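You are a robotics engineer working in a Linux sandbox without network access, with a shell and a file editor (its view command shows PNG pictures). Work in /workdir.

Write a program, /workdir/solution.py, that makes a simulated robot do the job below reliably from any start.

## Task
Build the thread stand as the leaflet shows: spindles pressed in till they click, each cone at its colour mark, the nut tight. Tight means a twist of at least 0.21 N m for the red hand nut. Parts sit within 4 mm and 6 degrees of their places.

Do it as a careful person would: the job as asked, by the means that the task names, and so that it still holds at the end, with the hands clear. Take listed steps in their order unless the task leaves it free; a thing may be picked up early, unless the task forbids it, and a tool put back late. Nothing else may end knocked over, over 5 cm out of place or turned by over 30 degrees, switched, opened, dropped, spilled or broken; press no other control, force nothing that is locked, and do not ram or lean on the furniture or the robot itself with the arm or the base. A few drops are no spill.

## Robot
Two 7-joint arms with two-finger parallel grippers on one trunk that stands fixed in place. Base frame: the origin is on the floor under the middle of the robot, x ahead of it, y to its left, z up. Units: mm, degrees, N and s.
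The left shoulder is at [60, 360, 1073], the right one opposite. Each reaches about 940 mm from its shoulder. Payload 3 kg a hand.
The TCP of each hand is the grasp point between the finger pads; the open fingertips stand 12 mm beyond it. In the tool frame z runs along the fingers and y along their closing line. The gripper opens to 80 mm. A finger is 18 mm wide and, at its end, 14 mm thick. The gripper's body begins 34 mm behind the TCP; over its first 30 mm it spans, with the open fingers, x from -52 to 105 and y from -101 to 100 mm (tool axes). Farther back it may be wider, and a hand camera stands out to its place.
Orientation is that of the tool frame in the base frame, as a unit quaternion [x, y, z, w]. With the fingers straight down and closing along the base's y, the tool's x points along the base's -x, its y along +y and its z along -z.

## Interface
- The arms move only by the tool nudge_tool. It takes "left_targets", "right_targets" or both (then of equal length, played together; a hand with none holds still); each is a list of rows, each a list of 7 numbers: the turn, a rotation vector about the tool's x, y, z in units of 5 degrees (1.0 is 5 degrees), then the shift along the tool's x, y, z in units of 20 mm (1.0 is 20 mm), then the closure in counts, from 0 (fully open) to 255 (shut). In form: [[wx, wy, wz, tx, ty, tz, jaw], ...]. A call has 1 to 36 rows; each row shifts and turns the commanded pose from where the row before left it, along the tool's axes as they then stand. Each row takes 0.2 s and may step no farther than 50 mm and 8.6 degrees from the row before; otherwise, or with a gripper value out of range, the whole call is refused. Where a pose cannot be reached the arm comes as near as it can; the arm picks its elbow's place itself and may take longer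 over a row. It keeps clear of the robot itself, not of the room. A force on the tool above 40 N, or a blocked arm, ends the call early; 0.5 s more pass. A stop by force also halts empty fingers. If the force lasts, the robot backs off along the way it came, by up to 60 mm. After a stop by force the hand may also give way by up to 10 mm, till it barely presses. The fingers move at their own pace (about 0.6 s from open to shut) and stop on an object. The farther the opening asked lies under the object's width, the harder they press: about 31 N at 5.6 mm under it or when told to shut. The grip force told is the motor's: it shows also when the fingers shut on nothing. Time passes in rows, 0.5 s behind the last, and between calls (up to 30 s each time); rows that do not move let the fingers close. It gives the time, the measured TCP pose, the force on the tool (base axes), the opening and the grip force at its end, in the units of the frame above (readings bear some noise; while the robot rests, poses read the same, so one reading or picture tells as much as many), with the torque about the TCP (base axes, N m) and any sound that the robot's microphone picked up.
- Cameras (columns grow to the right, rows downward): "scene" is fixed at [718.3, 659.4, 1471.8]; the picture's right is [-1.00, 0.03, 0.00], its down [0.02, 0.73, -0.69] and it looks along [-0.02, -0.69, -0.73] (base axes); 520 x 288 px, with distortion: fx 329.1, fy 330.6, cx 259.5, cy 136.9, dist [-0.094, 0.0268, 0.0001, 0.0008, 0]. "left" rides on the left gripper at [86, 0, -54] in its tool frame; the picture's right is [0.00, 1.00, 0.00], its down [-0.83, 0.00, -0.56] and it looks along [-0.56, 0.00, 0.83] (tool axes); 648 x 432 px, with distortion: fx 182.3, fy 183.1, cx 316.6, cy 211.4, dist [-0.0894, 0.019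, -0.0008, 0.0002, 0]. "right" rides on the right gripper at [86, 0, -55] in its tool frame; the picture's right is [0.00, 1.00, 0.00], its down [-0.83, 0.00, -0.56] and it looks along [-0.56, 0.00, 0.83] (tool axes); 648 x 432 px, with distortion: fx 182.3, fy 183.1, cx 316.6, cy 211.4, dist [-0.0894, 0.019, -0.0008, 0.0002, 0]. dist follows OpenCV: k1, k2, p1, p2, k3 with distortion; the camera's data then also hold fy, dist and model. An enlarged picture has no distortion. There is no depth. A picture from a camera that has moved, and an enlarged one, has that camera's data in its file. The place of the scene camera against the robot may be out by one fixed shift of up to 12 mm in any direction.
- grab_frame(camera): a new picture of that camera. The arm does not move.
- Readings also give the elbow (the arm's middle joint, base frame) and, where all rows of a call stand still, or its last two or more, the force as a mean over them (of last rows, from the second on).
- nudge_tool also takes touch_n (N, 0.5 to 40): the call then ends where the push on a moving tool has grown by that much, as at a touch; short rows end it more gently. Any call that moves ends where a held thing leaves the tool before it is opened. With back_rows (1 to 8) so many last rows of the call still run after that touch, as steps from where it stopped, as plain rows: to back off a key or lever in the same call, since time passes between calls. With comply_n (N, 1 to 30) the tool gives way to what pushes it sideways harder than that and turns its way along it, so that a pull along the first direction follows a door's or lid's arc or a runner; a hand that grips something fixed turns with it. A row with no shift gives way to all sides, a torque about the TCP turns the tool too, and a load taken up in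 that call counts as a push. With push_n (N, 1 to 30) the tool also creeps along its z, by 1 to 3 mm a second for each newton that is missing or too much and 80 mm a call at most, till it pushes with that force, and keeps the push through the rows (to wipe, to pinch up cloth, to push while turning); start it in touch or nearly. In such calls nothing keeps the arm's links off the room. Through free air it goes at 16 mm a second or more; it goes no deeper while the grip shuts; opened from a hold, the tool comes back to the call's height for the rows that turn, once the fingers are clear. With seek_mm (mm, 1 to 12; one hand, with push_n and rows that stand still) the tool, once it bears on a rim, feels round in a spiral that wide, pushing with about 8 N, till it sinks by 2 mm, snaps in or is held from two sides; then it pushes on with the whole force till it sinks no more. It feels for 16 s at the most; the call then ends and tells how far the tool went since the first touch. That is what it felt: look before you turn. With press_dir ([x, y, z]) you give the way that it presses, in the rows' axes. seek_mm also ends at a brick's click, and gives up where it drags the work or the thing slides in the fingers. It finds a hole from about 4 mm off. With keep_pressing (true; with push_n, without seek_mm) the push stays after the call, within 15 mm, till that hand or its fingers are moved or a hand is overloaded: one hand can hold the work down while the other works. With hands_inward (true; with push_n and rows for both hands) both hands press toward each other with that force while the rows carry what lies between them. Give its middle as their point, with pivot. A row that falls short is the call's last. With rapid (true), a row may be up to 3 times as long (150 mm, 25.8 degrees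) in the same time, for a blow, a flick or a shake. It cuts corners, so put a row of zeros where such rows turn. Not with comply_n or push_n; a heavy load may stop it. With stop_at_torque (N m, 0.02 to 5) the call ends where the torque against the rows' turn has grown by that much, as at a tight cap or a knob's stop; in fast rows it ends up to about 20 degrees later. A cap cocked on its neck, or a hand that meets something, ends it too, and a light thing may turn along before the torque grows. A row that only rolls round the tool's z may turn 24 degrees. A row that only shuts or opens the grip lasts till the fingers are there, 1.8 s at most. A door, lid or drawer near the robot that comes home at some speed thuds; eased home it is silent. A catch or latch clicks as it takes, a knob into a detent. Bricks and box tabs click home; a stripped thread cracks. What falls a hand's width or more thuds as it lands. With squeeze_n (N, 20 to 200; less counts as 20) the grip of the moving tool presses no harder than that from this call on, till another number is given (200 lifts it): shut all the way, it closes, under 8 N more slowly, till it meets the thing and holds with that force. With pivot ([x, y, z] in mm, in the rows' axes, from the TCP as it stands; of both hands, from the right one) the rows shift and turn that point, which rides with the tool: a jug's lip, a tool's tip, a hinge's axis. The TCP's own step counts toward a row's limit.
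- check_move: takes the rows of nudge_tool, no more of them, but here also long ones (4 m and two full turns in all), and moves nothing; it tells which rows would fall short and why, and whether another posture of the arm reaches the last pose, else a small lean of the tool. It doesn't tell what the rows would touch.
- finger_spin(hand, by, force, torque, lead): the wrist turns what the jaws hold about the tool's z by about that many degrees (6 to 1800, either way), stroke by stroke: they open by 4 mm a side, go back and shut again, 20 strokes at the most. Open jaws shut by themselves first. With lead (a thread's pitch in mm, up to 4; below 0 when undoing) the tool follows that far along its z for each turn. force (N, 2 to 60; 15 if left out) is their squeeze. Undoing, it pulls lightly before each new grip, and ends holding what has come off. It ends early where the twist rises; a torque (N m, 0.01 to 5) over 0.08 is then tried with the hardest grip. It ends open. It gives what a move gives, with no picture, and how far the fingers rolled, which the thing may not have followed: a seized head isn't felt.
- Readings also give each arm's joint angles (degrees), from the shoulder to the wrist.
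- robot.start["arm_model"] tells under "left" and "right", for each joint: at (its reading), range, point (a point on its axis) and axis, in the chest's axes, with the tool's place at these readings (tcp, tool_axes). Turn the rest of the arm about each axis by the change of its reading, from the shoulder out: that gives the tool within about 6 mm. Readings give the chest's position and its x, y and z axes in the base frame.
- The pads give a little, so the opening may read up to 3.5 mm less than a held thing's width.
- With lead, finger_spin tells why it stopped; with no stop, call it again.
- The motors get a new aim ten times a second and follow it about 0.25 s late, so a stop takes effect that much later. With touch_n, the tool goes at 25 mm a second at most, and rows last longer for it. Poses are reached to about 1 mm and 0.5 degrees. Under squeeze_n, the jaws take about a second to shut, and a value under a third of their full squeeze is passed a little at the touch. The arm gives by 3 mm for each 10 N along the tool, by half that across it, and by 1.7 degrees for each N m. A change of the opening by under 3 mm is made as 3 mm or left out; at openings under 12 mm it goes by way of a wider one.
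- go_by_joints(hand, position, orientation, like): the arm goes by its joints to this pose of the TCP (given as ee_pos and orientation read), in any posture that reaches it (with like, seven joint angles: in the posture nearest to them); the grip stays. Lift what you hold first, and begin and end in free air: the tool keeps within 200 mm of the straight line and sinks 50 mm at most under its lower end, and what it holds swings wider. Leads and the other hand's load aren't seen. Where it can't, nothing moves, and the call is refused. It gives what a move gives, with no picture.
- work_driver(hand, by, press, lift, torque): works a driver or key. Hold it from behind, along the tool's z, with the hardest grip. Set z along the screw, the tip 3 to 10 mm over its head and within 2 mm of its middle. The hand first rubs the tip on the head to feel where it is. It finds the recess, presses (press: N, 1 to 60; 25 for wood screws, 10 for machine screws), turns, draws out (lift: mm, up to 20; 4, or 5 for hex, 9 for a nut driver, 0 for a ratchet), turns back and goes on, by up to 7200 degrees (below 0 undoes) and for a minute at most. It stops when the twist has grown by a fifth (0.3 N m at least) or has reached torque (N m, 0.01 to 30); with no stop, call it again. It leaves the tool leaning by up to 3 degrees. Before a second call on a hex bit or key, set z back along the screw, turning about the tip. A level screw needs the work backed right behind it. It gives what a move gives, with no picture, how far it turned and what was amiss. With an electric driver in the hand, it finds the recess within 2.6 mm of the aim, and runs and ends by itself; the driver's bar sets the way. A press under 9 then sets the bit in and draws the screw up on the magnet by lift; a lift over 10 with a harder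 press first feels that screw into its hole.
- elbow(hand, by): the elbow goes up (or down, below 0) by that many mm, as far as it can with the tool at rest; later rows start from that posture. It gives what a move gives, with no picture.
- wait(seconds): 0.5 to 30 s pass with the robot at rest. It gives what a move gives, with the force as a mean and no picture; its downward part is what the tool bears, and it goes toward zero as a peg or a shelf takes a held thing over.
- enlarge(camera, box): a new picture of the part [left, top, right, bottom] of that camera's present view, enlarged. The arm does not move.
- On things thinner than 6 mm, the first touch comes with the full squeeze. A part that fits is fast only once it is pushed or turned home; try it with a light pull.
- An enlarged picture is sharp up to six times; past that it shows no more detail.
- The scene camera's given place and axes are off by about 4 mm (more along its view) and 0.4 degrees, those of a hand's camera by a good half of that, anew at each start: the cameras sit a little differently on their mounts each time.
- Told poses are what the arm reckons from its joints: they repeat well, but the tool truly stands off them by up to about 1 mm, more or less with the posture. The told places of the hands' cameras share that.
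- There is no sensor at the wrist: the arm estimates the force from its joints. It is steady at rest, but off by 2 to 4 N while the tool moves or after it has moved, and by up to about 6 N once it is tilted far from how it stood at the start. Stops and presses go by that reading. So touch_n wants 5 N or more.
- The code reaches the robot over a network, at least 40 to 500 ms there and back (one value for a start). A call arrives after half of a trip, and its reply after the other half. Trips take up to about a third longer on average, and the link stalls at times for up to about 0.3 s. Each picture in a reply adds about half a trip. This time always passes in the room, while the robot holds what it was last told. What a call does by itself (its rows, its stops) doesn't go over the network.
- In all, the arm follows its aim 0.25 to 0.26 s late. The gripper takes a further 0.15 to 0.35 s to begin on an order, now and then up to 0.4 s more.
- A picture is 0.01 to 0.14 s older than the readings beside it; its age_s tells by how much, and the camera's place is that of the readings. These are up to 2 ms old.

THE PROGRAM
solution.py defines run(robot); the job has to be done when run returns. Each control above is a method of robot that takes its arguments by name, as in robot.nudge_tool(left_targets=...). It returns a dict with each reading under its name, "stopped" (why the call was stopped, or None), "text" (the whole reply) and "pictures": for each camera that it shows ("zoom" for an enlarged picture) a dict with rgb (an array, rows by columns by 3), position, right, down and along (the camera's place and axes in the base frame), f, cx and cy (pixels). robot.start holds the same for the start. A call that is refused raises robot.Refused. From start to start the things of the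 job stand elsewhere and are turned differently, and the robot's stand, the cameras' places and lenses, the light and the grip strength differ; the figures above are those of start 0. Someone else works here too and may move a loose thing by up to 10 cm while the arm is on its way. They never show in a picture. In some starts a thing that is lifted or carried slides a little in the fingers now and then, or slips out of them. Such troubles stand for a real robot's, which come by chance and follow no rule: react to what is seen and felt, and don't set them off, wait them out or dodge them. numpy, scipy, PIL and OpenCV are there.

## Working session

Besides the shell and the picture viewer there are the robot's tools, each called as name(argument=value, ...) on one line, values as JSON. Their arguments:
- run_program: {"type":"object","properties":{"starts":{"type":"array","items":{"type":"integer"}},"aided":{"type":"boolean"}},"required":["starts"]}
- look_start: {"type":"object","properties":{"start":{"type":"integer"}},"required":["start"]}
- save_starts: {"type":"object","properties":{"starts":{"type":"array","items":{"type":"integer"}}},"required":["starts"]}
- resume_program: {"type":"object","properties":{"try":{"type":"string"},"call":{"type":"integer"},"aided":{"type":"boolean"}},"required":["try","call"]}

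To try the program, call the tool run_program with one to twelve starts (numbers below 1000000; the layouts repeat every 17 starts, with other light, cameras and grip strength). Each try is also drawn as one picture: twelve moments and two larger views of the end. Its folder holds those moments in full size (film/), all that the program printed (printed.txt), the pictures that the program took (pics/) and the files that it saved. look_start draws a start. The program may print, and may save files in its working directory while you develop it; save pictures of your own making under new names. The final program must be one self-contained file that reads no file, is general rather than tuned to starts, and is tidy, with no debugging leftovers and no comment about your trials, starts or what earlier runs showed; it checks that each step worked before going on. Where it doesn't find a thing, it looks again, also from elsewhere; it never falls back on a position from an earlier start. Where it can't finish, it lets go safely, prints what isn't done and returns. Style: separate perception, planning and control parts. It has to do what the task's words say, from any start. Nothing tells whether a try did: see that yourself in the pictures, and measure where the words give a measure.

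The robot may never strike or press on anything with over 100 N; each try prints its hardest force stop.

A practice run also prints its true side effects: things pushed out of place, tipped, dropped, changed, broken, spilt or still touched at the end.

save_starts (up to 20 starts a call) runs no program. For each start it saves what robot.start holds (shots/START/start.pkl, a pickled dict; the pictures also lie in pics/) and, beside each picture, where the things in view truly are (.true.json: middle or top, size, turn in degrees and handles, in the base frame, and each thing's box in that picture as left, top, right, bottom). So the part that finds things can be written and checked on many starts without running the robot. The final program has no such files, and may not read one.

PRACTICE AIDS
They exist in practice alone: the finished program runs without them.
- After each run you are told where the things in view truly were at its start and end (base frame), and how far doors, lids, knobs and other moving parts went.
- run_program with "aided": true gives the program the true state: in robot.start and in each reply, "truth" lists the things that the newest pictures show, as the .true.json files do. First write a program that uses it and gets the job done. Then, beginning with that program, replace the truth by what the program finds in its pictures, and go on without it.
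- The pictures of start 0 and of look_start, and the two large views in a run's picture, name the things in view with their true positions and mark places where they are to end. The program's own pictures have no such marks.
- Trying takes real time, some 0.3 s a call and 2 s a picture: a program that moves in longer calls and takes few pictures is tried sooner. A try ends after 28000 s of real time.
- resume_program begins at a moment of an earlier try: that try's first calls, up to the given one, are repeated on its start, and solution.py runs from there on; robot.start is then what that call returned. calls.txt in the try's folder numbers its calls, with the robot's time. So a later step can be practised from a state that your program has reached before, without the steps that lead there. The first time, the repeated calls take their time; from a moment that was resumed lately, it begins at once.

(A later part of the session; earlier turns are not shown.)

```bash
cd /workdir && awk '/dropped 259/{f=1} f' runs/038_start70/log.txt | grep -n "!!\|NOTE\|====\|PICK\|RECOVER" | cut -c1-250 | head -40; echo; grep -n -m1 -B14 -A14 "stops so far" runs/038_start70/log.txt | cut -c1-330
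```

```text
1:!! Trying again: dropped 259.
11:RECOVER []
12:PICK holder [636.   44.8 740. ] Grip(side='left', lean=20, behind=0, above=26) [636.   44.8 766.  -30.   20. ] -> [771.4 135.1 824.  -23.5  20. ]
32:==== ('holder', 52.0)
34:PICK holder [667.  103.2 740. ] Grip(side='right', lean=25, behind=0, above=26) [667.  103.2 766.   35.   25. ] -> [779.5  63.6 822.1  36.5  25. ]
54:==== ('holder', -52.0)
55:PICK holder [653.3 -37.9 740. ] Grip(side='right', lean=20, behind=0, above=26) [653.3 -37.9 766.   30.   20. ] -> [791.3 -39.7 832.   26.5  20. ]
61:!! Trying again: the holder is no longer where it was.
70:NOTE fallen 82 fallen holder [652.7 -79.9 740. ] -99 0.0 q 0.80 True [([652.0, -80.0, 754.0], 156.0, 95)]
74:RECOVER [('cone holder', [652.0, -80.0, 754.0], 156.0, 95)]
78:NOTE fallen 85 fallen holder [652.5 -79.9 740. ] -99 0.0 q 0.80 True [([652.0, -40.0, 757.0], -64.0, 0), ([652.0, -80.0, 754.0], 156.0, 95)]
79:NOTE take fallen holder Grip(side='right', lean=np.float64(0.0), behind=-0.0, above=np.float64(19.959246136637738)) [652.5 -79.9 760.  -61.2   0. ] -> fallen holder [ 650. -190.  760.  -90.    0.] 70
97:NOTE fallen 87 fallen holder [ 648.9 -189.2  740. ] -127 0.0 q 0.77 True [([648.0, -189.0, 754.0], 128.0, 95)]
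101:NOTE fallen 89 fallen holder [ 648.8 -189.3  740. ] -127 0.0 q 0.77 True [([648.0, -189.0, 754.0], 128.0, 95)]
102:NOTE take fallen holder Grip(side='right', lean=71.2, behind=0, above=20.0) [ 647.  -191.7  756.  -127.2  -24. ] -> holder [ 570.  -320.   774.9  -55.    71.2] 44
117:!! Trying again: the holder is not where it was put.
130:RECOVER []
132:PICK holder [630.5 -49.5 740. ] Grip(side='left', lean=25, behind=0, above=26) [630.5 -49.5 766.  -35.   25. ] -> [791.3 -39.7 822.2 -28.5  25. ]
138:!! Trying again: the holder is no longer where it was.
153:NOTE fallen 103 tumbled holder [665.1 -27.9 723.5] 0 0 q 0.62 True [([652.0, -40.0, 757.0], -64.0, 0)]
154:RECOVER []
158:NOTE fallen 105 tumbled holder [651.  -40.8 722.2] 0 0 q 0.72 True [([652.0, -40.0, 757.0], -64.0, 0)]
160:NOTE take tumbled holder Grip(side='left', lean=0, behind=0, above=25.0) [651.  -40.8 752.5 -35.    0. ] -> tumbled holder [730. 350. 760.  55.   0.] 44
171:!! Trying again: the hand was stopped on its way.
172:NOTE put back
189:NOTE fallen 109 tumbled holder [652.2 -41.6 738.5] 0 0 q 0.77 True [([652.0, -41.0, 757.0], -68.0, 0)]
190:RECOVER []
194:NOTE fallen 111 tumbled holder [652.4 -41.  735. ] 0 0 q 0.79 True [([652.0, -41.0, 757.0], -68.0, 0)]
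196:NOTE take tumbled holder Grip(side='left', lean=0, behind=0, above=25.0) [652.4 -41.  760.  -35.    0. ] -> tumbled holder [730. 350. 760.  50.   0.] 44
207:!! Trying again: the hand was stopped on its way.
208:NOTE put back
225:NOTE fallen 115 tumbled holder [653.  -41.7 737.8] 0 0 q 0.77 True [([653.0, -41.0, 757.0], -69.0, 0)]
226:RECOVER []
230:NOTE fallen 117 tumbled holder [653.  -41.2 735. ] 0 0 q 0.79 True [([653.0, -41.0, 757.0], -69.0, 0)]
232:NOTE take tumbled holder Grip(side='left', lean=0, behind=0, above=25.0) [653.  -41.2 760.  -35.    0. ] -> tumbled holder [730. 350. 760.  50.   0.] 44
244:!! Trying again: the hand was stopped on its way.
245:NOTE put back
259:NOTE posture left [-10.9, 10.3, 0.7, 114.7, -6.1, 35.6, -165.6] [ 0.2  0.   0.   0.2 -0.2]
263:NOTE fallen 121 tumbled holder [653.5 -40.7 738.2] 0 0 q 0.76 True [([653.0, -40.0, 757.0], -70.0, 0)]
264:RECOVER []

452-    396 r grip 80.0 79.7 [630.9 -46.6 884.7  28.9  34.9] F [ 2.  -1.2 -0.2] T 0.01 
453-  survey 104 s0 p0 h1 c3 m1 b1 n1
454-NOTE fallen 105 tumbled holder [651.  -40.8 722.2] 0 0 q 0.72 True [([652.0, -40.0, 757.0], -64.0, 0)]
455-    399 r [ 700. -480. 1050.  -20.   20.] e [-0.8 -0.3  0.3 -0.  -0.1] F [ 1.8 -1.   0.3] T 0.01 g 79.7 q11,28  
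456-NOTE take tumbled holder Grip(side='left', lean=0, behind=0, above=25.0) [651.  -40.8 752.5 -35.    0. ] -> tumbled holder [730. 350. 760.  55.   0.] 44
457-    400 l grip 44 43.9 [ 699.3  479.8 1048.9   20.1   20. ] F [ 1.4 -0.6  1.2] T 0.11 
458-    401 l [651.  -40.8 790.1 -35.    0. ] e [ 0.4  0.7 -0.7  0.1 -0.1] F [ 2.  -2.8  1.1] T 0.0 g 43.9 q56,30  
459-    402 l [651.  -40.8 790.1 -35.    0. ] e [ 0.5 -0.4 -0.4  0.1 -0.1] F [ 2.6 -3.4  1.3] T 0.01 g 43.9 q56,30  
460-    403 l [651.  -40.8 753.5 -35.    0. ] e [ 0.1 -0.4  0.2  0.1 -0.1] F [ 3.1 -1.6  1.4] T 0.15 g 43.9 q60,29 touch 
461-    404 l [651.  -40.8 749.5 -35.    0. ] e [ 0.1 -0.4  2.6  0.1 -0.1] F [ 3.6 -1.8  1.7] T 0.16 g 43.9 q60,29 touch ["stopped in row 7 (left hand): touch; cmd lies on the row's line, as far along as the tool got"]
462-    405 l [651.  -40.8 749.5 -35.    0. ] e [ 0.1 -0.5  2.6  0.1 -0.1] F [ 2.8 -1.4  1.8] T 0.16 g 43.9 q60,29 touch ["stopped in row 5 (left hand): touch; cmd lies on the row's line, as far along as the tool got"]
463-    406 l [651.  -40.8 752.9 -35.    0. ] e [ 0.1 -0.2  0.5  0.1 -0.1] F [ 2.4 -1.3  0.9] T 0.09 g 43.9 q60,29  
464-    407 l grip 0.0 30.7 [651.  -41.1 753.3 -34.9  -0.1] F [ 2.4 -1.3  0.9] T 0.09 
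465-    408 l [651.  -40.8 763.3 -35.    0. ] e [ 0.2 -0.4  0.2  0.1 -0.1] F [0.1 0.1 0.2] T -0.12 g 30.7 q59,29  
466:    409 l [730.1 350.1 787.2  55.    0. ] e [ 0.7  0.4 15.8  0.  -0.1] F [ 2.1 -1.3  3.4] T 0.25 g 30.5 q43,15  ['stops so far: 1, the hardest at 40 N', 'stopped in row 35 (left hand): the force on the tool passed its limit at 40 N (the readings are from after the stop); the commande']
467-!! Trying again: the hand was stopped on its way.
468-NOTE put back
469-    410 l [651.  -40.8 752.5 -35.    0. ] e [1.  0.1 0.5 0.4 0.2] F [ 1.4 -1.5  2.5] T 0.22 g 30.5 q60,30  ['stops so far: 1, the hardest at 40 N']
470-    411 l [651.  -40.8 750.5 -35.    0. ] e [ 0.7 -0.2  2.5 -0.2  0.2] F [0.5 0.3 6.9] T 0.15 g 30.5 q60,30 touch ['stops so far: 1, the hardest at 40 N']
471-    412 l grip 54 54.5 [651.5 -40.9 753.  -35.2   0.2] F [ 1.5 -0.8  0. ] T 0.18 ['stops so far: 1, the hardest at 40 N']
472-    413 l [651.  -40.8 807.7 -35.    0. ] e [ 0.1 -0.  -0.9 -0.2  0.2] F [3.  0.5 1.5] T 0.06 g 54.5 q54,32  ['stops so far: 1, the hardest at 40 N']
473-    414 l [675.5 350.8 827.7  -0.9  25. ] e [ 0.6 -0.1  0.  -0.1 -0. ] F [ 3.3 -1.1  0.8] T 0.15 g 54.5 q31,7  ['stops so far: 1, the hardest at 40 N']
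474-    415 l grip 68.5 68.4 [676.1 350.8 827.8  -0.9  25. ] F [ 3.4 -1.   0.8] T 0.15 ['stops so far: 1, the hardest at 40 N']
475-    416 l [ 637.2  351.4 1010.    -0.9   35. ] e [ 0.8 -0.2 -0.5 -0.1  0.2] F [ 4.7 -0.1  0.7] T 0.13 g 68.4 q2,46  ['stops so far: 1, the hardest at 40 N']
476-    417 l grip 80.0 79.9 [ 638.   351.1 1009.5   -1.    35.2] F [ 4.7 -0.3  0.8] T 0.13 ['stops so far: 1, the hardest at 40 N']
477-  survey 106 s0 p0 h1 c3 m1 b1 n1
478-    419 l [ 690.  230. 1010.    0.   25.] e [-0.2  0.2 -0.8  0.1  0.2] F [-0.4 -0.5  1.2] T 0.21 g 79.9 q15,40  ['stops so far: 1, the hardest at 40 N']
479-    420 l grip 80.0 79.9 [ 689.7  230.3 1009.1    0.1   25.1] F [-0.4 -0.5  1.2] T 0.21 ['stops so far: 1, the hardest at 40 N']
480-  survey 107 s0 p0 h1 c3 m1 b1 n1
```

```bash
cd /workdir && grep -n -m1 -B8 -A8 "stopped on its way" runs/038_start73/log.txt | cut -c1-380; echo; awk '/dropped 320/{f=1} f' runs/038_start73/log.txt | grep -v "^  survey" | tail -42 | cut -c1-380; echo; sed -n 20,60p runs/038_start76/log.txt | cut -c1-200
```

```text
142-    129 l [780.1 151.4 876.7 -13.8  40. ] e [ 0.4  0.1 -0.3  0.2  0. ] F [ 1.2 -0.1 -2.2] T -0.07 g 54.7 q57,-40  
143-    131 l [780.1 151.4 790.3 -13.8  40. ] e [-0.   0.2 -0.9  0.2  0. ] F [ 1.8  0.8 -0.6] T -0.26 g 54.7 q61,-25 touch 
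144-    132 l grip 69 68.7 [780.3 151.8 789.7 -14.   39.9] F [ 1.1  0.8 -1.5] T -0.31 
145-    133 l [754.8 157.7 884.7 -13.8  40. ] e [ 0.8 -0.  -0.5 -0.2  0. ] F [ 1.7 -0.8 -1.9] T -0.13 g 68.7 q49,-34  
146-  see 33 plate [784.5 150.5 772. ] d [0.3 0.3 0. ] yaw 1.2 q 0.73 [([785.0, 151.0], [772.0, 782.0], -106.0, 0)]
147-STEP 5 calls 134 time 304.2
148-==== ('plate', 52.0)
149-    135 l [ 700.  480. 1050.   20.   20.] e [  30.  -181.9  -95.4  -19.4   11.9] F [ 0.1 -0.3 -1.2] T -0.16 g 68.7 q38,-20  ['left hand out of reach, approached as far as the arm can: row 8 (row 8: joint 5, 6 at its end (1 is at the shoulder); short by 25.']
150:!! Trying again: the hand was stopped on its way.
151-    136 l [ 730.   298.1 1100.     0.6   31.9] e [  -1.1    0.1 -137.3   -0.1    0.3] F [ 0.3 -0.8 -3.5] T -0.15 g 68.7 q37,-21  ['left hand out of reach, approached as far as the arm can: row 2 (row 2: joint 5, 6 at its end (1 is at the shoulder); short by 20.']
152-NOTE posture left [8.4, 4.4, 4.0, 116.9, -9.4, 34.4, -161.2] [-0.3 -0.3  0.2 -0.  -0. ]
153-    138 l [ 690.  230. 1010.    0.   25.] e [ 0.4  0.  -0.3 -0.  -0. ] F [ 1.8  0.  -1.2] T -0.1 g 68.7 q11,3  
154-    139 l grip 80.0 79.7 [ 690.3  230.  1009.9   -0.    25. ] F [ 1.6  0.1 -1.3] T -0.1 
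155-  survey 34 s0 p3 h4 c4 m1 b1 n1
156-    141 l [ 700.  480. 1050.   20.   20.] e [-0.8 -0.2  0.8  0.3  0.2] F [ 0.6  0.2 -2.7] T -0.19 g 79.7 q10,-9  
157-    142 r [ 690. -230. 1010.    0.   25.] e [-0.2  0.6  0.5 -0.1 -0. ] F [ 0.5 -0.3 -1.4] T -0.05 g 24.1 q13,-31  
158-    143 r grip 80.0 80.0 [ 689.6 -229.6 1010.3    0.    25. ] F [ 0.1 -0.4 -1.2] T -0.07 

    345 r [ 613.   -53.6  770.5 -179.   -24. ] e [ 0.1  0.1 -0.3  0.1  0.2] F [ 0.1 -1.5 -4.1] T -0.09 g 42.1 q43,-22  
    347 r [ 570.1 -280.1  862.   -45.    71.2] e [-1.3 -0.2 -0.4  0.1 -0.1] F [ 2.1 -3.2 -3.4] T 0.11 g 42.1 q32,-49  
    348 r [ 570.1 -280.1  861.6  -45.    71.2] e [-0.5 -0.5 -0.   0.1 -0.1] F [ 1.4 -3.1 -3.8] T 0.14 g 42.1 q33,-49  
    349 r [ 570.1 -280.1  840.   -45.    71.2] e [ 0.  -0.3 -0.7  0.1  0.1] F [ 1.9 -3.6 -3.6] T 0.1 g 42.1 q37,-48  
    350 r [ 570.1 -280.1  817.   -45.    71.2] e [0.4 0.8 2.8 0.  0.1] F [ 2.8 -3.  -2.7] T 0.19 g 42.1 q41,-46 touch ["stopped in row 12 (right hand): touch; cmd lies on the row's line, as far along as the tool got"]
    351 r [ 570.1 -280.1  817.   -45.    71.2] e [ 0.5  0.8  2.8 -0.   0. ] F [ 2.7 -2.6 -2. ] T 0.1 g 42.1 q40,-46 touch ["stopped in row 4 (right hand): touch; cmd lies on the row's line, as far along as the tool got"]
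    352 r grip 56 56.1 [ 570.6 -279.3  819.8  -45.    71.2] F [ 3.  -2.4 -2.4] T 0.09 
    353 r [ 570.1 -280.1  876.7  -45.    71.2] e [ 0.7  0.7 -0.2 -0.   0. ] F [ 1.4 -2.5 -3.2] T -0.31 g 56.1 q30,-50  
    354 r [ 548.8 -273.9  896.7  -16.1   45. ] e [ 0.5  0.6 -0.4 -0.   0. ] F [ 1.3 -2.5 -2.5] T -0.05 g 56.1 q13,-58  
  see 90 yellow cone [ 570. -280.  740.] d [0.6 1.2 0. ] yaw 0.0 q 0.88 [([571.0, -279.0], [740.0, 848.0], 15.0, 0)]
PICK yellow cone [ 570. -280.  740.] Grip(side='right', lean=20, behind=0, above=88) [ 570. -280.  828.   10.   20.] -> [789.2 -97.7 870.   21.2  20. ]
    356 r grip 56 56.1 [ 549.3 -273.2  896.3  -16.1   45. ] F [ 1.2 -2.6 -2.5] T -0.03 
    357 r [ 570.  -280.   876.7   10.    20. ] e [ 0.2  0.9 -0.2 -0.  -0. ] F [ 0.5 -1.2 -1.6] T -0.06 g 56.1 q27,-32  
  see 92 yellow cone [ 571.3 -278.3  740. ] d [-0.5 -0.4  0. ] yaw 0.0 q 0.81 [([571.0, -279.0], [740.0, 848.0], 15.0, 0)]
    360 r [ 570.8 -278.7  876.7   10.    20. ] e [ 0.6  0.2 -0.1 -0.  -0. ] F [ 0.  -2.6 -1.1] T -0.01 g 56.1 q27,-32  
    361 r [ 570.8 -278.7  828.    10.    20. ] e [-0.4 -0.1 -0.3 -0.   0.3] F [ 0.  -2.3 -2. ] T 0.07 g 56.1 q30,-23 touch 
    362 r grip 0.0 41.2 [ 570.4 -278.8  827.8   10.1   20.2] F [-0.1 -2.1 -2.6] T 0.05 
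    363 r [ 570.8 -278.7  837.8   10.    20. ] e [-0.2  0.3 -0.2  0.1  0.1] F [-0.6 -0.6 -3.4] T -0.25 g 41.2 q29,-25  
    364 r [ 743.1 -115.7  985.7   21.2   20.3] e [-156.4 -146.2  -39.6  -10.3    0.3] F [-0.1 -1.3 -2.9] T -0.08 g 41.2 q21,-20  ['right hand out of reach, approached as far as the arm can: row 9 (row 9: joint 5, 6 at its end (1 is at the shoulder); short by 25']
!! Trying again: the hand was stopped on its way.
NOTE put back
    365 r [ 586.7 -261.9 1170.    10.9   20.6] e [  -1.3   -0.2 -215.2    0.1    0.6] F [-0.3 -1.6 -4.4] T -0.03 g 41.2 q20,-20  ['right hand out of reach, approached as far as the arm can: row 2 (row 2: joint 5, 6 at its end (1 is at the shoulder); short by 23']
!! Trying again: it found no way there; nothing moved.
NOTE put back
    366 r [ 585.4 -262.1 1170.    11.    21.2] e [  -1.1   -0.5 -206.8   -0.     0.4] F [ 1.2 -1.3 -2.8] T -0.04 g 41.2 q19,-21  ['right hand out of reach, approached as far as the arm can: row 2 (row 2: joint 5, 6 at its end (1 is at the shoulder); short by 22']
!! Trying again: it found no way there; nothing moved.
NOTE put back
    367 r [ 584.3 -262.6 1170.    11.    21.6] e [  -0.3    0.  -201.7   -0.     0.6] F [ 0.3 -0.9 -3. ] T -0.11 g 41.2 q19,-22  ['right hand out of reach, approached as far as the arm can: row 2 (row 2: joint 5, 6 at its end (1 is at the shoulder); short by 30']
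!! Trying again: it found no way there; nothing moved.
NOTE put back
    368 r [ 584.  -262.6 1170.    11.    22.2] e [  -1.6   -0.4 -192.9    0.     1.1] F [ 0.6 -1.5 -2.5] T -0.12 g 41.2 q17,-23  ['right hand out of reach, approached as far as the arm can: row 2 (row 2: joint 5, 6 at its end (1 is at the shoulder); short by 25']
!! LOST it found no way there; nothing moved
Traceback (most recent call last):
  File "solution.py", line 2187, in run
    try: b.fit(*step)
         ~~~~~^^^^^^^
  File "solution.py", line 2023, in fit
    raise Lost(trouble) from None
<run_path>.Lost: it found no way there; nothing moved

[]
END 371 857.6 real 863 cpu 110

  parallax [-0.4  0.2  0. ] 170.19999999999993 [ 85.6   1.1 -52.7]
STEP 0 calls 22 time 62.2
==== ('spindle', 124.0)
PICK spindle [ 827.5 -397.8  745. ] Grip(side='right', lean=40, behind=0, above=76) [ 827.5 -397.8  821.     0.    40. ] -> [796.6 133.9 839.   35.2  40. ]
    23 r grip 24 23.9 [784.4  -5.6 830.3  26.1  34.9] F [ 0.2  1.2 -0.6] T -0.23 
    24 r [ 827.5 -397.8  873.7    0.    40. ] e [-0.3 -0.1  0.  -0.2 -0. ] F [0.  0.4 0.8] T -0.3 g 23.9 q44,5  
  survey 9 s4 p4 h4 c4 m1 b1 n1
  see 10 spindle [ 827.5 -397.8  745. ] d [-0.3 -1.3  0. ] yaw 0.0 q 0.71 []
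    27 r [ 827.2 -399.1  873.7    0.    40. ] e [-0.3  0.  -0.3 -0.3 -0.1] F [-0.8  1.2  0.9] T -0.26 g 23.9 q44,5  
    28 r [ 827.2 -399.1  821.     0.    40. ] e [ 0.4 -0.3 -0.2  0.4 -0. ] F [-0.3  1.2  1.9] T -0.16 g 23.9 q51,2 touch 
    29 r grip 0.0 9.0 [ 827.6 -399.5  820.9    0.4   40. ] F [-0.3  1.2  2. ] T -0.17 
    30 r [ 827.2 -399.1  865.9    0.    40. ] e [ 0.3 -0.6 -0.7  0.4 -0. ] F [-0.2  0.6 -0.9] T -0.23 g 9.0 q45,5  
    32 r [774.8 118.5 889.8  35.2  40. ] e [-0.4  0.5 -0.6 -0.   0.1] F [-0.8 -0.1 -0.8] T -0.3 g 9.0 q58,11  
  see 11 spindle [ -0.3  -0.  -75.8] d [-0.  -0.1  0. ] yaw 0.0 q 0.74 []
  see 12 boss [796.6 133.9 740. ] d [ 0.5 -0.3  0. ] yaw 10.2 q 0.63 [([811.0, 9.0], [740.0, 784.0], -80.0, 0)]
    35 r [797.3 134.  889.2  35.2  40. ] e [-0.4  0.3 -1.3  0.  -0. ] F [-2.8  0.  -0.9] T -0.29 g 9.0 q66,13  
    36 r [797.3 134.  852.8  35.2  40. ] e [-0.2  0.   0.4 -0.   0.1] F [-1.4  0.8 -0.5] T -0.16 g 9.0 q70,13  
    37 r [797.3 134.  835.8  35.2  40. ] e [-0.2  0.1  3.7  0.1 -0.1] F [ 0.7  1.3 -2.5] T -0.08 g 9.0 q72,13 touch ["stopped in row 9 (right hand): touch; cmd lies on the row's line, as far along as 
    38 r [797.3 134.  835.8  35.2  40. ] e [-0.1  0.1  3.4 -0.1 -0.1] F [-0.3  0.3  3.4] T -0.08 g 9.0 q72,13 touch 
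    39 r [797.3 134.  832.8  35.2  40. ] e [-0.3  0.   4.8  0.1 -0. ] F [-0.4  0.1  5.8] T -0.07 g 9.0 q72,13  
    40 r [797.4 134.1 829.8  35.2  40. ] e [-0.2 -0.2  6.7 -0.1  0. ] F [-1.2 -0.5  8.9] T -0.07 g 9.0 q73,13  
    41 r [797.4 134.2 826.8  35.2  40. ] e [ 0.  -0.1  9.  -0.1  0. ] F [-1.8 -1.  12.4] T -0.05 g 9.0 q73,13  
    42 r [797.3 134.2 823.8  35.2  40. ] e [ 0.6  0.1  7.9 -0.   0.1] F [-2.6 -1.  10.9] T -0.14 g 9.0 q74,13  ['heard: snap']
    43 r [797.2 134.1 831.7  35.2  40. ] e [0.2 0.  0.1 0.  0.5] F [ 3.   3.1 -0.6] T -0.16 g 9.0 q73,13  
    44 r grip 24 24.2 [797.2 133.8 833.8  35.3  39.8] F [-0.3  0.9 -1.2] T -0.3 
    45 r [772.  116.  884.7  35.2  40. ] e [-0.3  0.4  1.5  0.1 -0.1] F [ 1.1  1.6 -0.3] T -0.17 g 24.2 q58,12  
  see 13 spindle [797.  133.6 756. ] d [0.4 0.8 0. ] yaw 10.2 q 0.73 []
STEP 1 calls 46 time 117.8
==== ('spindle', 52.0)
PICK spindle [ 829.5 -352.6  745. ] Grip(side='right', lean=40, behind=0, above=76) [ 829.5 -352.6  821.     0.    40. ] -> [809.4  63.1 839.   30.2  40. ]
    47 r grip 24 24.2 [771.7 116.4 886.2  35.3  39.8] F [ 1.1  1.6 -0.2] T -0.16 
    48 r [ 829.5 -352.6  873.7    0.    40. ] e [-0.4  0.3  2.2 -0.   0.2] F [ 0.8 -0.8  0.7] T -0.18 g 24.2 q44,0  
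  survey 14 s3 p4 h4 c4 m1 b1 n1
  see 15 spindle [ 829.5 -352.6  745. ] d [-0.4 -1.7  0. ] yaw 0.0 q 0.71 []
    51 r [ 829.1 -354.4  873.7    0.    40. ] e [-0.3 -0.4  0.5 -0.   0.1] F [ 1.1  0.4 -0.5] T -0.19 g 24.2 q44,0  
    52 r [ 829.1 -354.4  821.     0.    40. ] e [-0.4  0.7 -0.2 -0.   0.1] F [-1.   0.7  0.6] T -0.28 g 24.2 q51,-3 touch 
    53 r grip 0.0 9.0 [ 828.6 -353.8  820.8   -0.    40.1] F [-1.1  0.8  0.5] T -0.28 
    54 r [ 829.1 -354.4  865.8    0.    40. ] e [-0.4  0.1 -0.6 -0.   0.1] F [-1.   0.8 -1.4] T -0.3 g 9.0 q45,0  
    55 r [785.7  49.3 889.8  30.2  40.1] e [ 0.4  0.  -0.5 -0.2 -0. ] F [-1.6  1.1  1. ] T -0.28 g 9.0 q53,7  
  see 16 spindle [  0.4  -0.  -75.8] d [-0.2 -0.2  0. ] yaw 0.0 q 0.74 []
  see 17 boss [809.4  63.1 740. ] d [ 0.3 -0.2  0. ] yaw 10.2 q 0.65 [([811.0, 9.0], [740.0, 784.0], -80.0, 0)]
```

```bash
cd /workdir && wc -l src/*.py dev/*.py && cat dev/mk.sh && cat src/a_head.py
```

```text
   167 src/a_head.py
   562 src/b_see.py
   637 src/c_plan.py
   143 src/d_arm.py
   550 src/e_job.py
    44 dev/cal.py
    29 dev/chroma.py
    18 dev/dg.py
    19 dev/e1.py
    15 dev/e2.py
     6 dev/ed.py
    57 dev/fing.py
    25 dev/geo.py
    32 dev/lib0.py
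    32 dev/lib1.py
    59 dev/lib2.py
    12 dev/mont.py
    18 dev/st.py
    19 dev/survey.py
    13 dev/sv.py
    37 dev/t_plan.py
    14 dev/t_q.py
    24 dev/t_route.py
    22 dev/t_survey.py
    25 dev/t_wide.py
   144 dev/tail.py
    30 dev/vw.py
     8 dev/x_nut.py
    15 dev/x_nut2.py
    16 dev/x_nut3.py
    16 dev/x_nut4.py
  2808 total
#!/bin/bash
# usage: mk.sh [RESUME=path] [ONLY=list] [EXTRA=file]   (env)
cd /workdir
cat src/a_head.py src/b_see.py src/c_plan.py src/d_arm.py src/e_job.py > solution.py
if [ -z "$FINAL" ]; then
cat dev/tail.py >> solution.py
echo "RESUME='${RESUME}'; ONLY=[${ONLY}]" >> solution.py
[ -n "$EXTRA" ] && cat $EXTRA >> solution.py
fi
python3 -m py_compile solution.py
"""Builds the thread stand: spindles, plates, holders, cones, mast, guide bar and hand nut.

The hands lean outward, camera on the far side, which gives them the reach for the stand.
A hand's pose is the array (x, y, z, yaw, lean); a thing's place is the middle of its foot.
"""
import copy
import itertools
import re
from dataclasses import dataclass

import cv2
import numpy as np
from scipy.spatial.transform import Rotation

# ------------------------------------------------------------------ the kit (mm)
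TABLE = 740.0
WORK_AREA = (510.0, 1010.0, -560.0, 520.0)
SPARE_AREA = (570.0, 880.0, -400.0, 401.0)
BASE_TOP, BOSS_TOP, SOCKET_TOP = 16.0, 32.0, 44.0
ROW_X, MARK_X = 8.0, -41.0
STATIONS = (124.0, 52.0, -52.0, -124.0)
COLOURS = ("red", "white", "blue", "yellow")
RACK_FLOOR, RACK_PITCH = 5.0, 45.0
SPINDLE_LOOSE, SPINDLE_HOME, MAST_HOME = 23.0, 16.0, 16.0
MAST_SHOULDER, MAST_TENON, BAR_SEAT = 189.0, 200.0, 190.0
THREAD_TURNS, TIGHT = 6.0, 0.21
HEIGHT = {"plate": 10.0, "holder": 34.0, "cone": 108.0, "nut": 16.0, "bar": 12.0,
          "spindle": 100.0, "mast": 213.0, "rack": 25.0,
          "fallen spindle": 10.0, "fallen holder": 32.0, "fallen cone": 54.0, "fallen mast": 16.0,
          "tumbled plate": 56.0, "tumbled holder": 44.0, "tumbled nut": 34.0}
COUNT = {"spindle": 4, "plate": 4, "holder": 4, "cone": 4, "mast": 1, "bar": 1, "nut": 1}

# Things are stacks of upright rounded prisms: x, y, half length, half width, radius, top.
SHAPES = {
    "plate": [(0, 0, 0, 0, 28, 10)],
    "holder": [(0, 0, 0, 0, 15, 34)],
    "cone": [(0, 0, 0, 0, 27, 35), (0, 0, 0, 0, 24, 70), (0, 0, 0, 0, 20.5, 98),
             (0, 0, 0, 0, 10, 108)],
    "nut": [(0, 0, 0, 0, 15, 16)],
    "bar": [(0, 0, 11, 140, 0, 13)],
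    "spindle": [(0, 0, 0, 0, 5, 100)],
    "mast": [(0, 0, 8, 8, 0, MAST_SHOULDER), (0, 0, 5.5, 5.5, 0, MAST_TENON), (0, 0, 0, 0, 4, 213)],
    "rack": [(0, 0, 31, 115, 0, HEIGHT["rack"])],
    "base": [(0, 0, 55, 160, 0, BASE_TOP), (ROW_X, 0, 13.5, 13.5, 0, SOCKET_TOP),
             *((ROW_X, y, 0, 0, 12, BOSS_TOP) for y in STATIONS)],
    "leaflet": [(150 + low / 4, 0, 150 - low / 4, 220, 0, high)
                for low, high in itertools.pairwise((0, 20, 50, 90, 140, 200, 280, 400))],
    "fallen spindle": [(0, 0, 50, 5, 0, 10)],
    "fallen holder": [(0, 0, 17, 16, 0, 32)],
    "fallen cone": [(-36, 0, 18, 27, 0, 53), (0, 0, 18, 23.5, 0, 47), (36, 0, 18, 20, 0, 40)],
    "fallen mast": [(0, 0, 107, 8, 0, 16)],
    "tumbled plate": [(0, 0, 0, 0, 28, 56)],
    "tumbled holder": [(0, 0, 0, 0, 20, 44)],
    "tumbled nut": [(0, 0, 0, 0, 16, 34)],
    "mark": [(0, 0, 6.5, 16, 0, 1)],
}

# Parts that may be dropped: the radius at the foot, and the degrees by which the side tapers.
# A fallen part lies on its side; its yaw and slope lead from its foot to its top.
# A tumbled part is a squat one at any tilt, taken for a ball; it rises along its yaw.
# The place of either is under its middle.
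TAPERS = {"spindle": (5.0, 0.0), "holder": (16.5, 5.2), "cone": (27.8, 5.1), "mast": (8.0, 0.0),
          "plate": (27.7, 0.0), "nut": (14.8, 0.0)}
TILTS = {"plate": (0, 20, 35, 50, 65, 78, 90), "nut": (0, 30, 55, 90), "holder": (0, 30, 150, 180)}

# ------------------------------------------------------------------ the hand (tool frame, mm)
CAMERA_PLACE = np.array([85.5, 0.0, -54.3])
CAMERA_AXES = np.array([[0.0, 1.0, 0.0], [-0.8269, 0.0, -0.5624], [-0.5624, 0.0, 0.8269]])
FINGERTIP_DROP, LOWEST_TCP, WRIST_TO_TCP = 14.7, 16.0, 300.0
WIDE_TURN = 100.0
UP = np.array([0.0, 0.0, 1.0])


@dataclass(eq=False)
class Thing:
    """Something on the table, as it was seen or as it is to stand."""
    kind: str
    place: np.ndarray
    yaw: float = 0.0
    colour: str = ""
    slope: float = 0.0
    tilt: float = 0.0

    @property
    def name(self):
        return f"{self.colour} {self.kind}".strip()

    @property
    def part(self):
        return self.kind.split()[-1]

    def point(self, x=0.0, y=0.0, z=0.0):
        return self.place + turned((x, y, z + self.slope * x), self.yaw)


def radius_at(kind, height):
    radius, taper = TAPERS[kind]
    return radius - height * np.sin(np.radians(taper))


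def heading(yaw):
    return np.array([np.cos(np.radians(yaw)), np.sin(np.radians(yaw)), 0.0])


def turned(points, yaw):
    return Rotation.from_euler("z", yaw, degrees=True).apply(points)


def bearing(vector):
    return np.degrees(np.arctan2(vector[..., 1], vector[..., 0]))


def wrap(angle, period=360.0):
    return (angle + period / 2) % period - period / 2


def apart(a, b):
    return float(np.hypot(a[0] - b[0], a[1] - b[1]))


def around(place, reach):
    return (max(place[0] - reach, WORK_AREA[0]), min(place[0] + reach, WORK_AREA[1]),
            max(place[1] - reach, WORK_AREA[2]), min(place[1] + reach, WORK_AREA[3]))


def within(place, area):
    return area[0] < place[0] < area[1] and area[2] < place[1] < area[3]


def attitude(poses):
    yaw, lean = np.asarray(poses)[..., 3], np.asarray(poses)[..., 4]
    return Rotation.from_euler("ZYX", np.stack([yaw, -lean, 180 + 0 * yaw], -1), degrees=True)


def shifted(pose, shift):
    return pose + np.r_[shift, 0.0, 0.0]


def prisms(things, swell=0.0):
    """Rows of x, y, yaw, half length, half width, radius and top, in the base frame."""
    return np.array([(*thing.point(x, y)[:2], thing.yaw, length, width, radius + swell,
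                      thing.place[2] + top)
                     for thing in things
                     for x, y, length, width, radius, top in SHAPES[thing.kind]]).reshape(-1, 7)


def underside(kind):
    """Points over the underside of a thing, from the middle of its foot."""
    def span(middle, half):
        return middle + np.linspace(-half, half, int(half / 7) + 2)

    return np.array([(along, across, 0.0) for x, y, length, width, radius, _ in SHAPES[kind]
                     for along in span(x, length + radius) for across in span(y, width + radius)])


def floor(points, solids):
    """The height of what lies under each point: the top of a prism, or else the table."""
    return np.max([np.where(side_distance(points, prism) < 1e-9, prism[6], TABLE) for prism in solids], 0)


def side_distance(points, prism):
    x, y, yaw, length, width, radius, _ = prism
    offset = points[..., :2] - (x, y)
    along, across = (np.abs(offset @ heading(yaw + turn)[:2]) for turn in (0, 90))
    return np.hypot(np.maximum(along - length, 0), np.maximum(across - width, 0)) - radius
```

```bash
cd /workdir && cat src/d_arm.py
```

```text
# ================================================================== control
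class Trouble(Exception):
    """A step did not work; another try may."""


class Lost(Exception):
    """The job cannot go on."""


class Arm:
    """Moves one hand. It keeps the pose wanted last, the pose commanded and the pose measured."""

    def __init__(self, robot, side):
        self.robot, self.side, self.outward = robot, side, 1 if side == "left" else -1
        self.opening, self.hold, self.clicked, self.cramped = 80.0, None, False, False
        self.read(robot.start, 180.0 * self.outward)
        self.command(self.pose)
        self.linkage = Linkage(robot.start, side, self.pose)
        self.camera = Camera(robot, side)

    def read(self, reply, near_yaw):
        """Takes in the readings of a reply."""
        self.rotation = Rotation.from_quat(reply[f"{self.side}_orientation"])
        x, y, z = self.rotation.as_matrix().T
        self.pose = np.r_[reply[f"{self.side}_ee_pos"], near_yaw + wrap(bearing(y) + 90 - near_yaw),
                          np.degrees(np.arctan2(x[2], -z[2]))]
        self.force = np.array(reply[f"{self.side}_wrist_force"])
        self.twist = reply[f"{self.side}_torque"][2]
        self.gap, self.joints = reply[f"{self.side}_finger_gap"], reply[f"{self.side}_joint angles"]
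        self.clicked |= bool(re.search("heard:.*(snap|click)", reply["text"]))

    def own(self, pose):
        """A pose of the left hand, mirrored if this is the right one."""
        return np.array(pose) * (1, self.outward, 1, self.outward, 1)

    def command(self, pose):
        self.wanted, self.commanded = pose, (pose[:3], attitude(pose))

    def rows(self, path):
        """A path as rows for nudge_tool."""
        rows, (place, rotation) = [], self.commanded
        for pose, turned_to in zip(path, attitude(path)):
            step = np.r_[(rotation.inv() * turned_to).as_rotvec(degrees=True) / 5,
                         rotation.inv().apply(pose[:3] - place) / 20]
            rows.append([*step.round(6).tolist(), 255 * (1 - self.opening / 80)])
            place, rotation = pose[:3], turned_to
        return {f"{self.side}_targets": rows}

    def follow(self, *stops, pace=35.0, turn_pace=7.0, rest=1, **guards):
        """Goes through the stops, pace mm a row. Returns whether it got through unstopped."""
        return self.play(waypoints(self.wanted, stops, pace, turn_pace), rest, **guards)

    def play(self, path, rest=1, **guards):
        """Sends a path, and minds stops and slips. Returns whether the hand got through."""
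        path = np.vstack([path, *[path[-1]] * rest])
        for part in np.array_split(path, (len(path) + 35) // 36):
            reply = self.robot.nudge_tool(**self.rows(part), **guards)
            self.read(reply, part[len(part) // 2, 3])
            self.cramped = "out of reach" in reply["text"]
            stopped = reply["stopped"] or self.cramped
            if "row's line" in reply["text"]:
                self.command(nearest(np.vstack([self.wanted, part]), self.pose))
            else:
                self.command(self.pose if stopped else part[-1])
            if "left the tool" in reply["text"]:
                self.grip(self.opening)
            if self.hold and self.gap < 4:
                raise Trouble(f"the {self.hold.thing.name} slipped out of the fingers")
            if stopped:
                return False
        return True

    def move(self, *stops, **options):
        """Goes through free air; a steady miss of the end is made good in the moves that follow."""
        if not self.follow(*stops, **options):
            raise Trouble("the hand was stopped on its way")
        miss = self.pose - self.wanted
        if np.any(np.abs(miss) > (15, 15, 15, 5, 5)):
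            self.command(self.pose)
            raise Trouble("the hand fell short of its place")
        trust = np.where(np.abs(miss) > (1.2, 1.2, 1.2, 0.7, 0.7), 0.8, 0.35)
        self.commanded = (self.wanted + trust * miss)[:3], Rotation.from_rotvec(
            trust[3:].max() * (self.rotation * self.commanded[1].inv()).as_rotvec()) * self.commanded[1]

    def take_posture(self, pose):
        """Goes to a pose by the joints, in the posture that the plans count on."""
        angles = self.linkage.solve(pose[None])[1][0]
        self.read(self.robot.go_by_joints(hand=self.side, position=pose[:3].tolist(), like=angles.tolist(),
                                          orientation=attitude(pose).as_quat().tolist()), pose[3])
        self.cramped = False
        self.command(pose)

    def settle(self, pose, point=np.zeros(3), slack=0.7):
        """Goes to a pose until a point of the tool frame is over where that pose puts it."""
        place = pose[:3] + attitude(pose).apply(point)
        for _ in range(3):
            self.move(pose, pace=10.0)
            if apart(self.locate(point), place) < slack + 0.004 * np.linalg.norm(point):
                break

    def lower(self, height, touch=6.0, pace=2.5):
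        """Goes straight down to a TCP height. Returns False where it meets something before."""
        bottom, before = np.r_[self.wanted[:2], height, self.wanted[3:]], np.inf
        while not self.follow(bottom, pace=pace, touch_n=touch):
            if before - self.pose[2] < 1.5 or self.pose[2] < height + 1:
                return False
            before = self.pose[2]
        return True

    def rise(self, by, pace=10.0):
        self.move(np.r_[self.wanted[:2], self.pose[2] + by, self.wanted[3:]], pace=pace)

    def grip(self, opening):
        self.opening = opening
        row = [0.0] * 6 + [255 * (1 - opening / 80)]
        self.read(self.robot.nudge_tool(**{f"{self.side}_targets": [row]}), self.pose[3])

    def locate(self, point):
        return self.pose[:3] + self.rotation.apply(point)

    def in_tool(self, points):
        return self.rotation.inv().apply(points - self.pose[:3])

    def wide(self):
        return self.camera.wide(self.pose[:3])

    def sight(self, thing, reach=6.0, sinks=(), **options):
        """The thing as a close-up shows it near where it is expected, or None."""
        view = self.camera.close_up(self.in_tool(extent(thing, sinks)), self.pose[:3])
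        return recognise(view, thing, reach, sinks, **options)

    def sight_dropped(self, guess):
        reach = max(HEIGHT[guess.part], HEIGHT[guess.kind]) / 2 + 12
        points = guess.place + turned([(x, y, 0) for x in (-reach, reach) for y in (-32, 32)], guess.yaw)
        return recognise_dropped(self.camera.close_up(self.in_tool(points), self.pose[:3]), guess)

    def sight_held(self, thing, lean, reach, sinks=()):
        """The like for a held thing, in the frame of a hand at the origin with that lean."""
        tool = attitude((0, 0, 0, 0, lean))
        points = tool.inv().apply(extent(thing, sinks))
        return recognise(self.camera.close_up(points, np.zeros(3), tool.as_matrix()), thing, reach, sinks)
```

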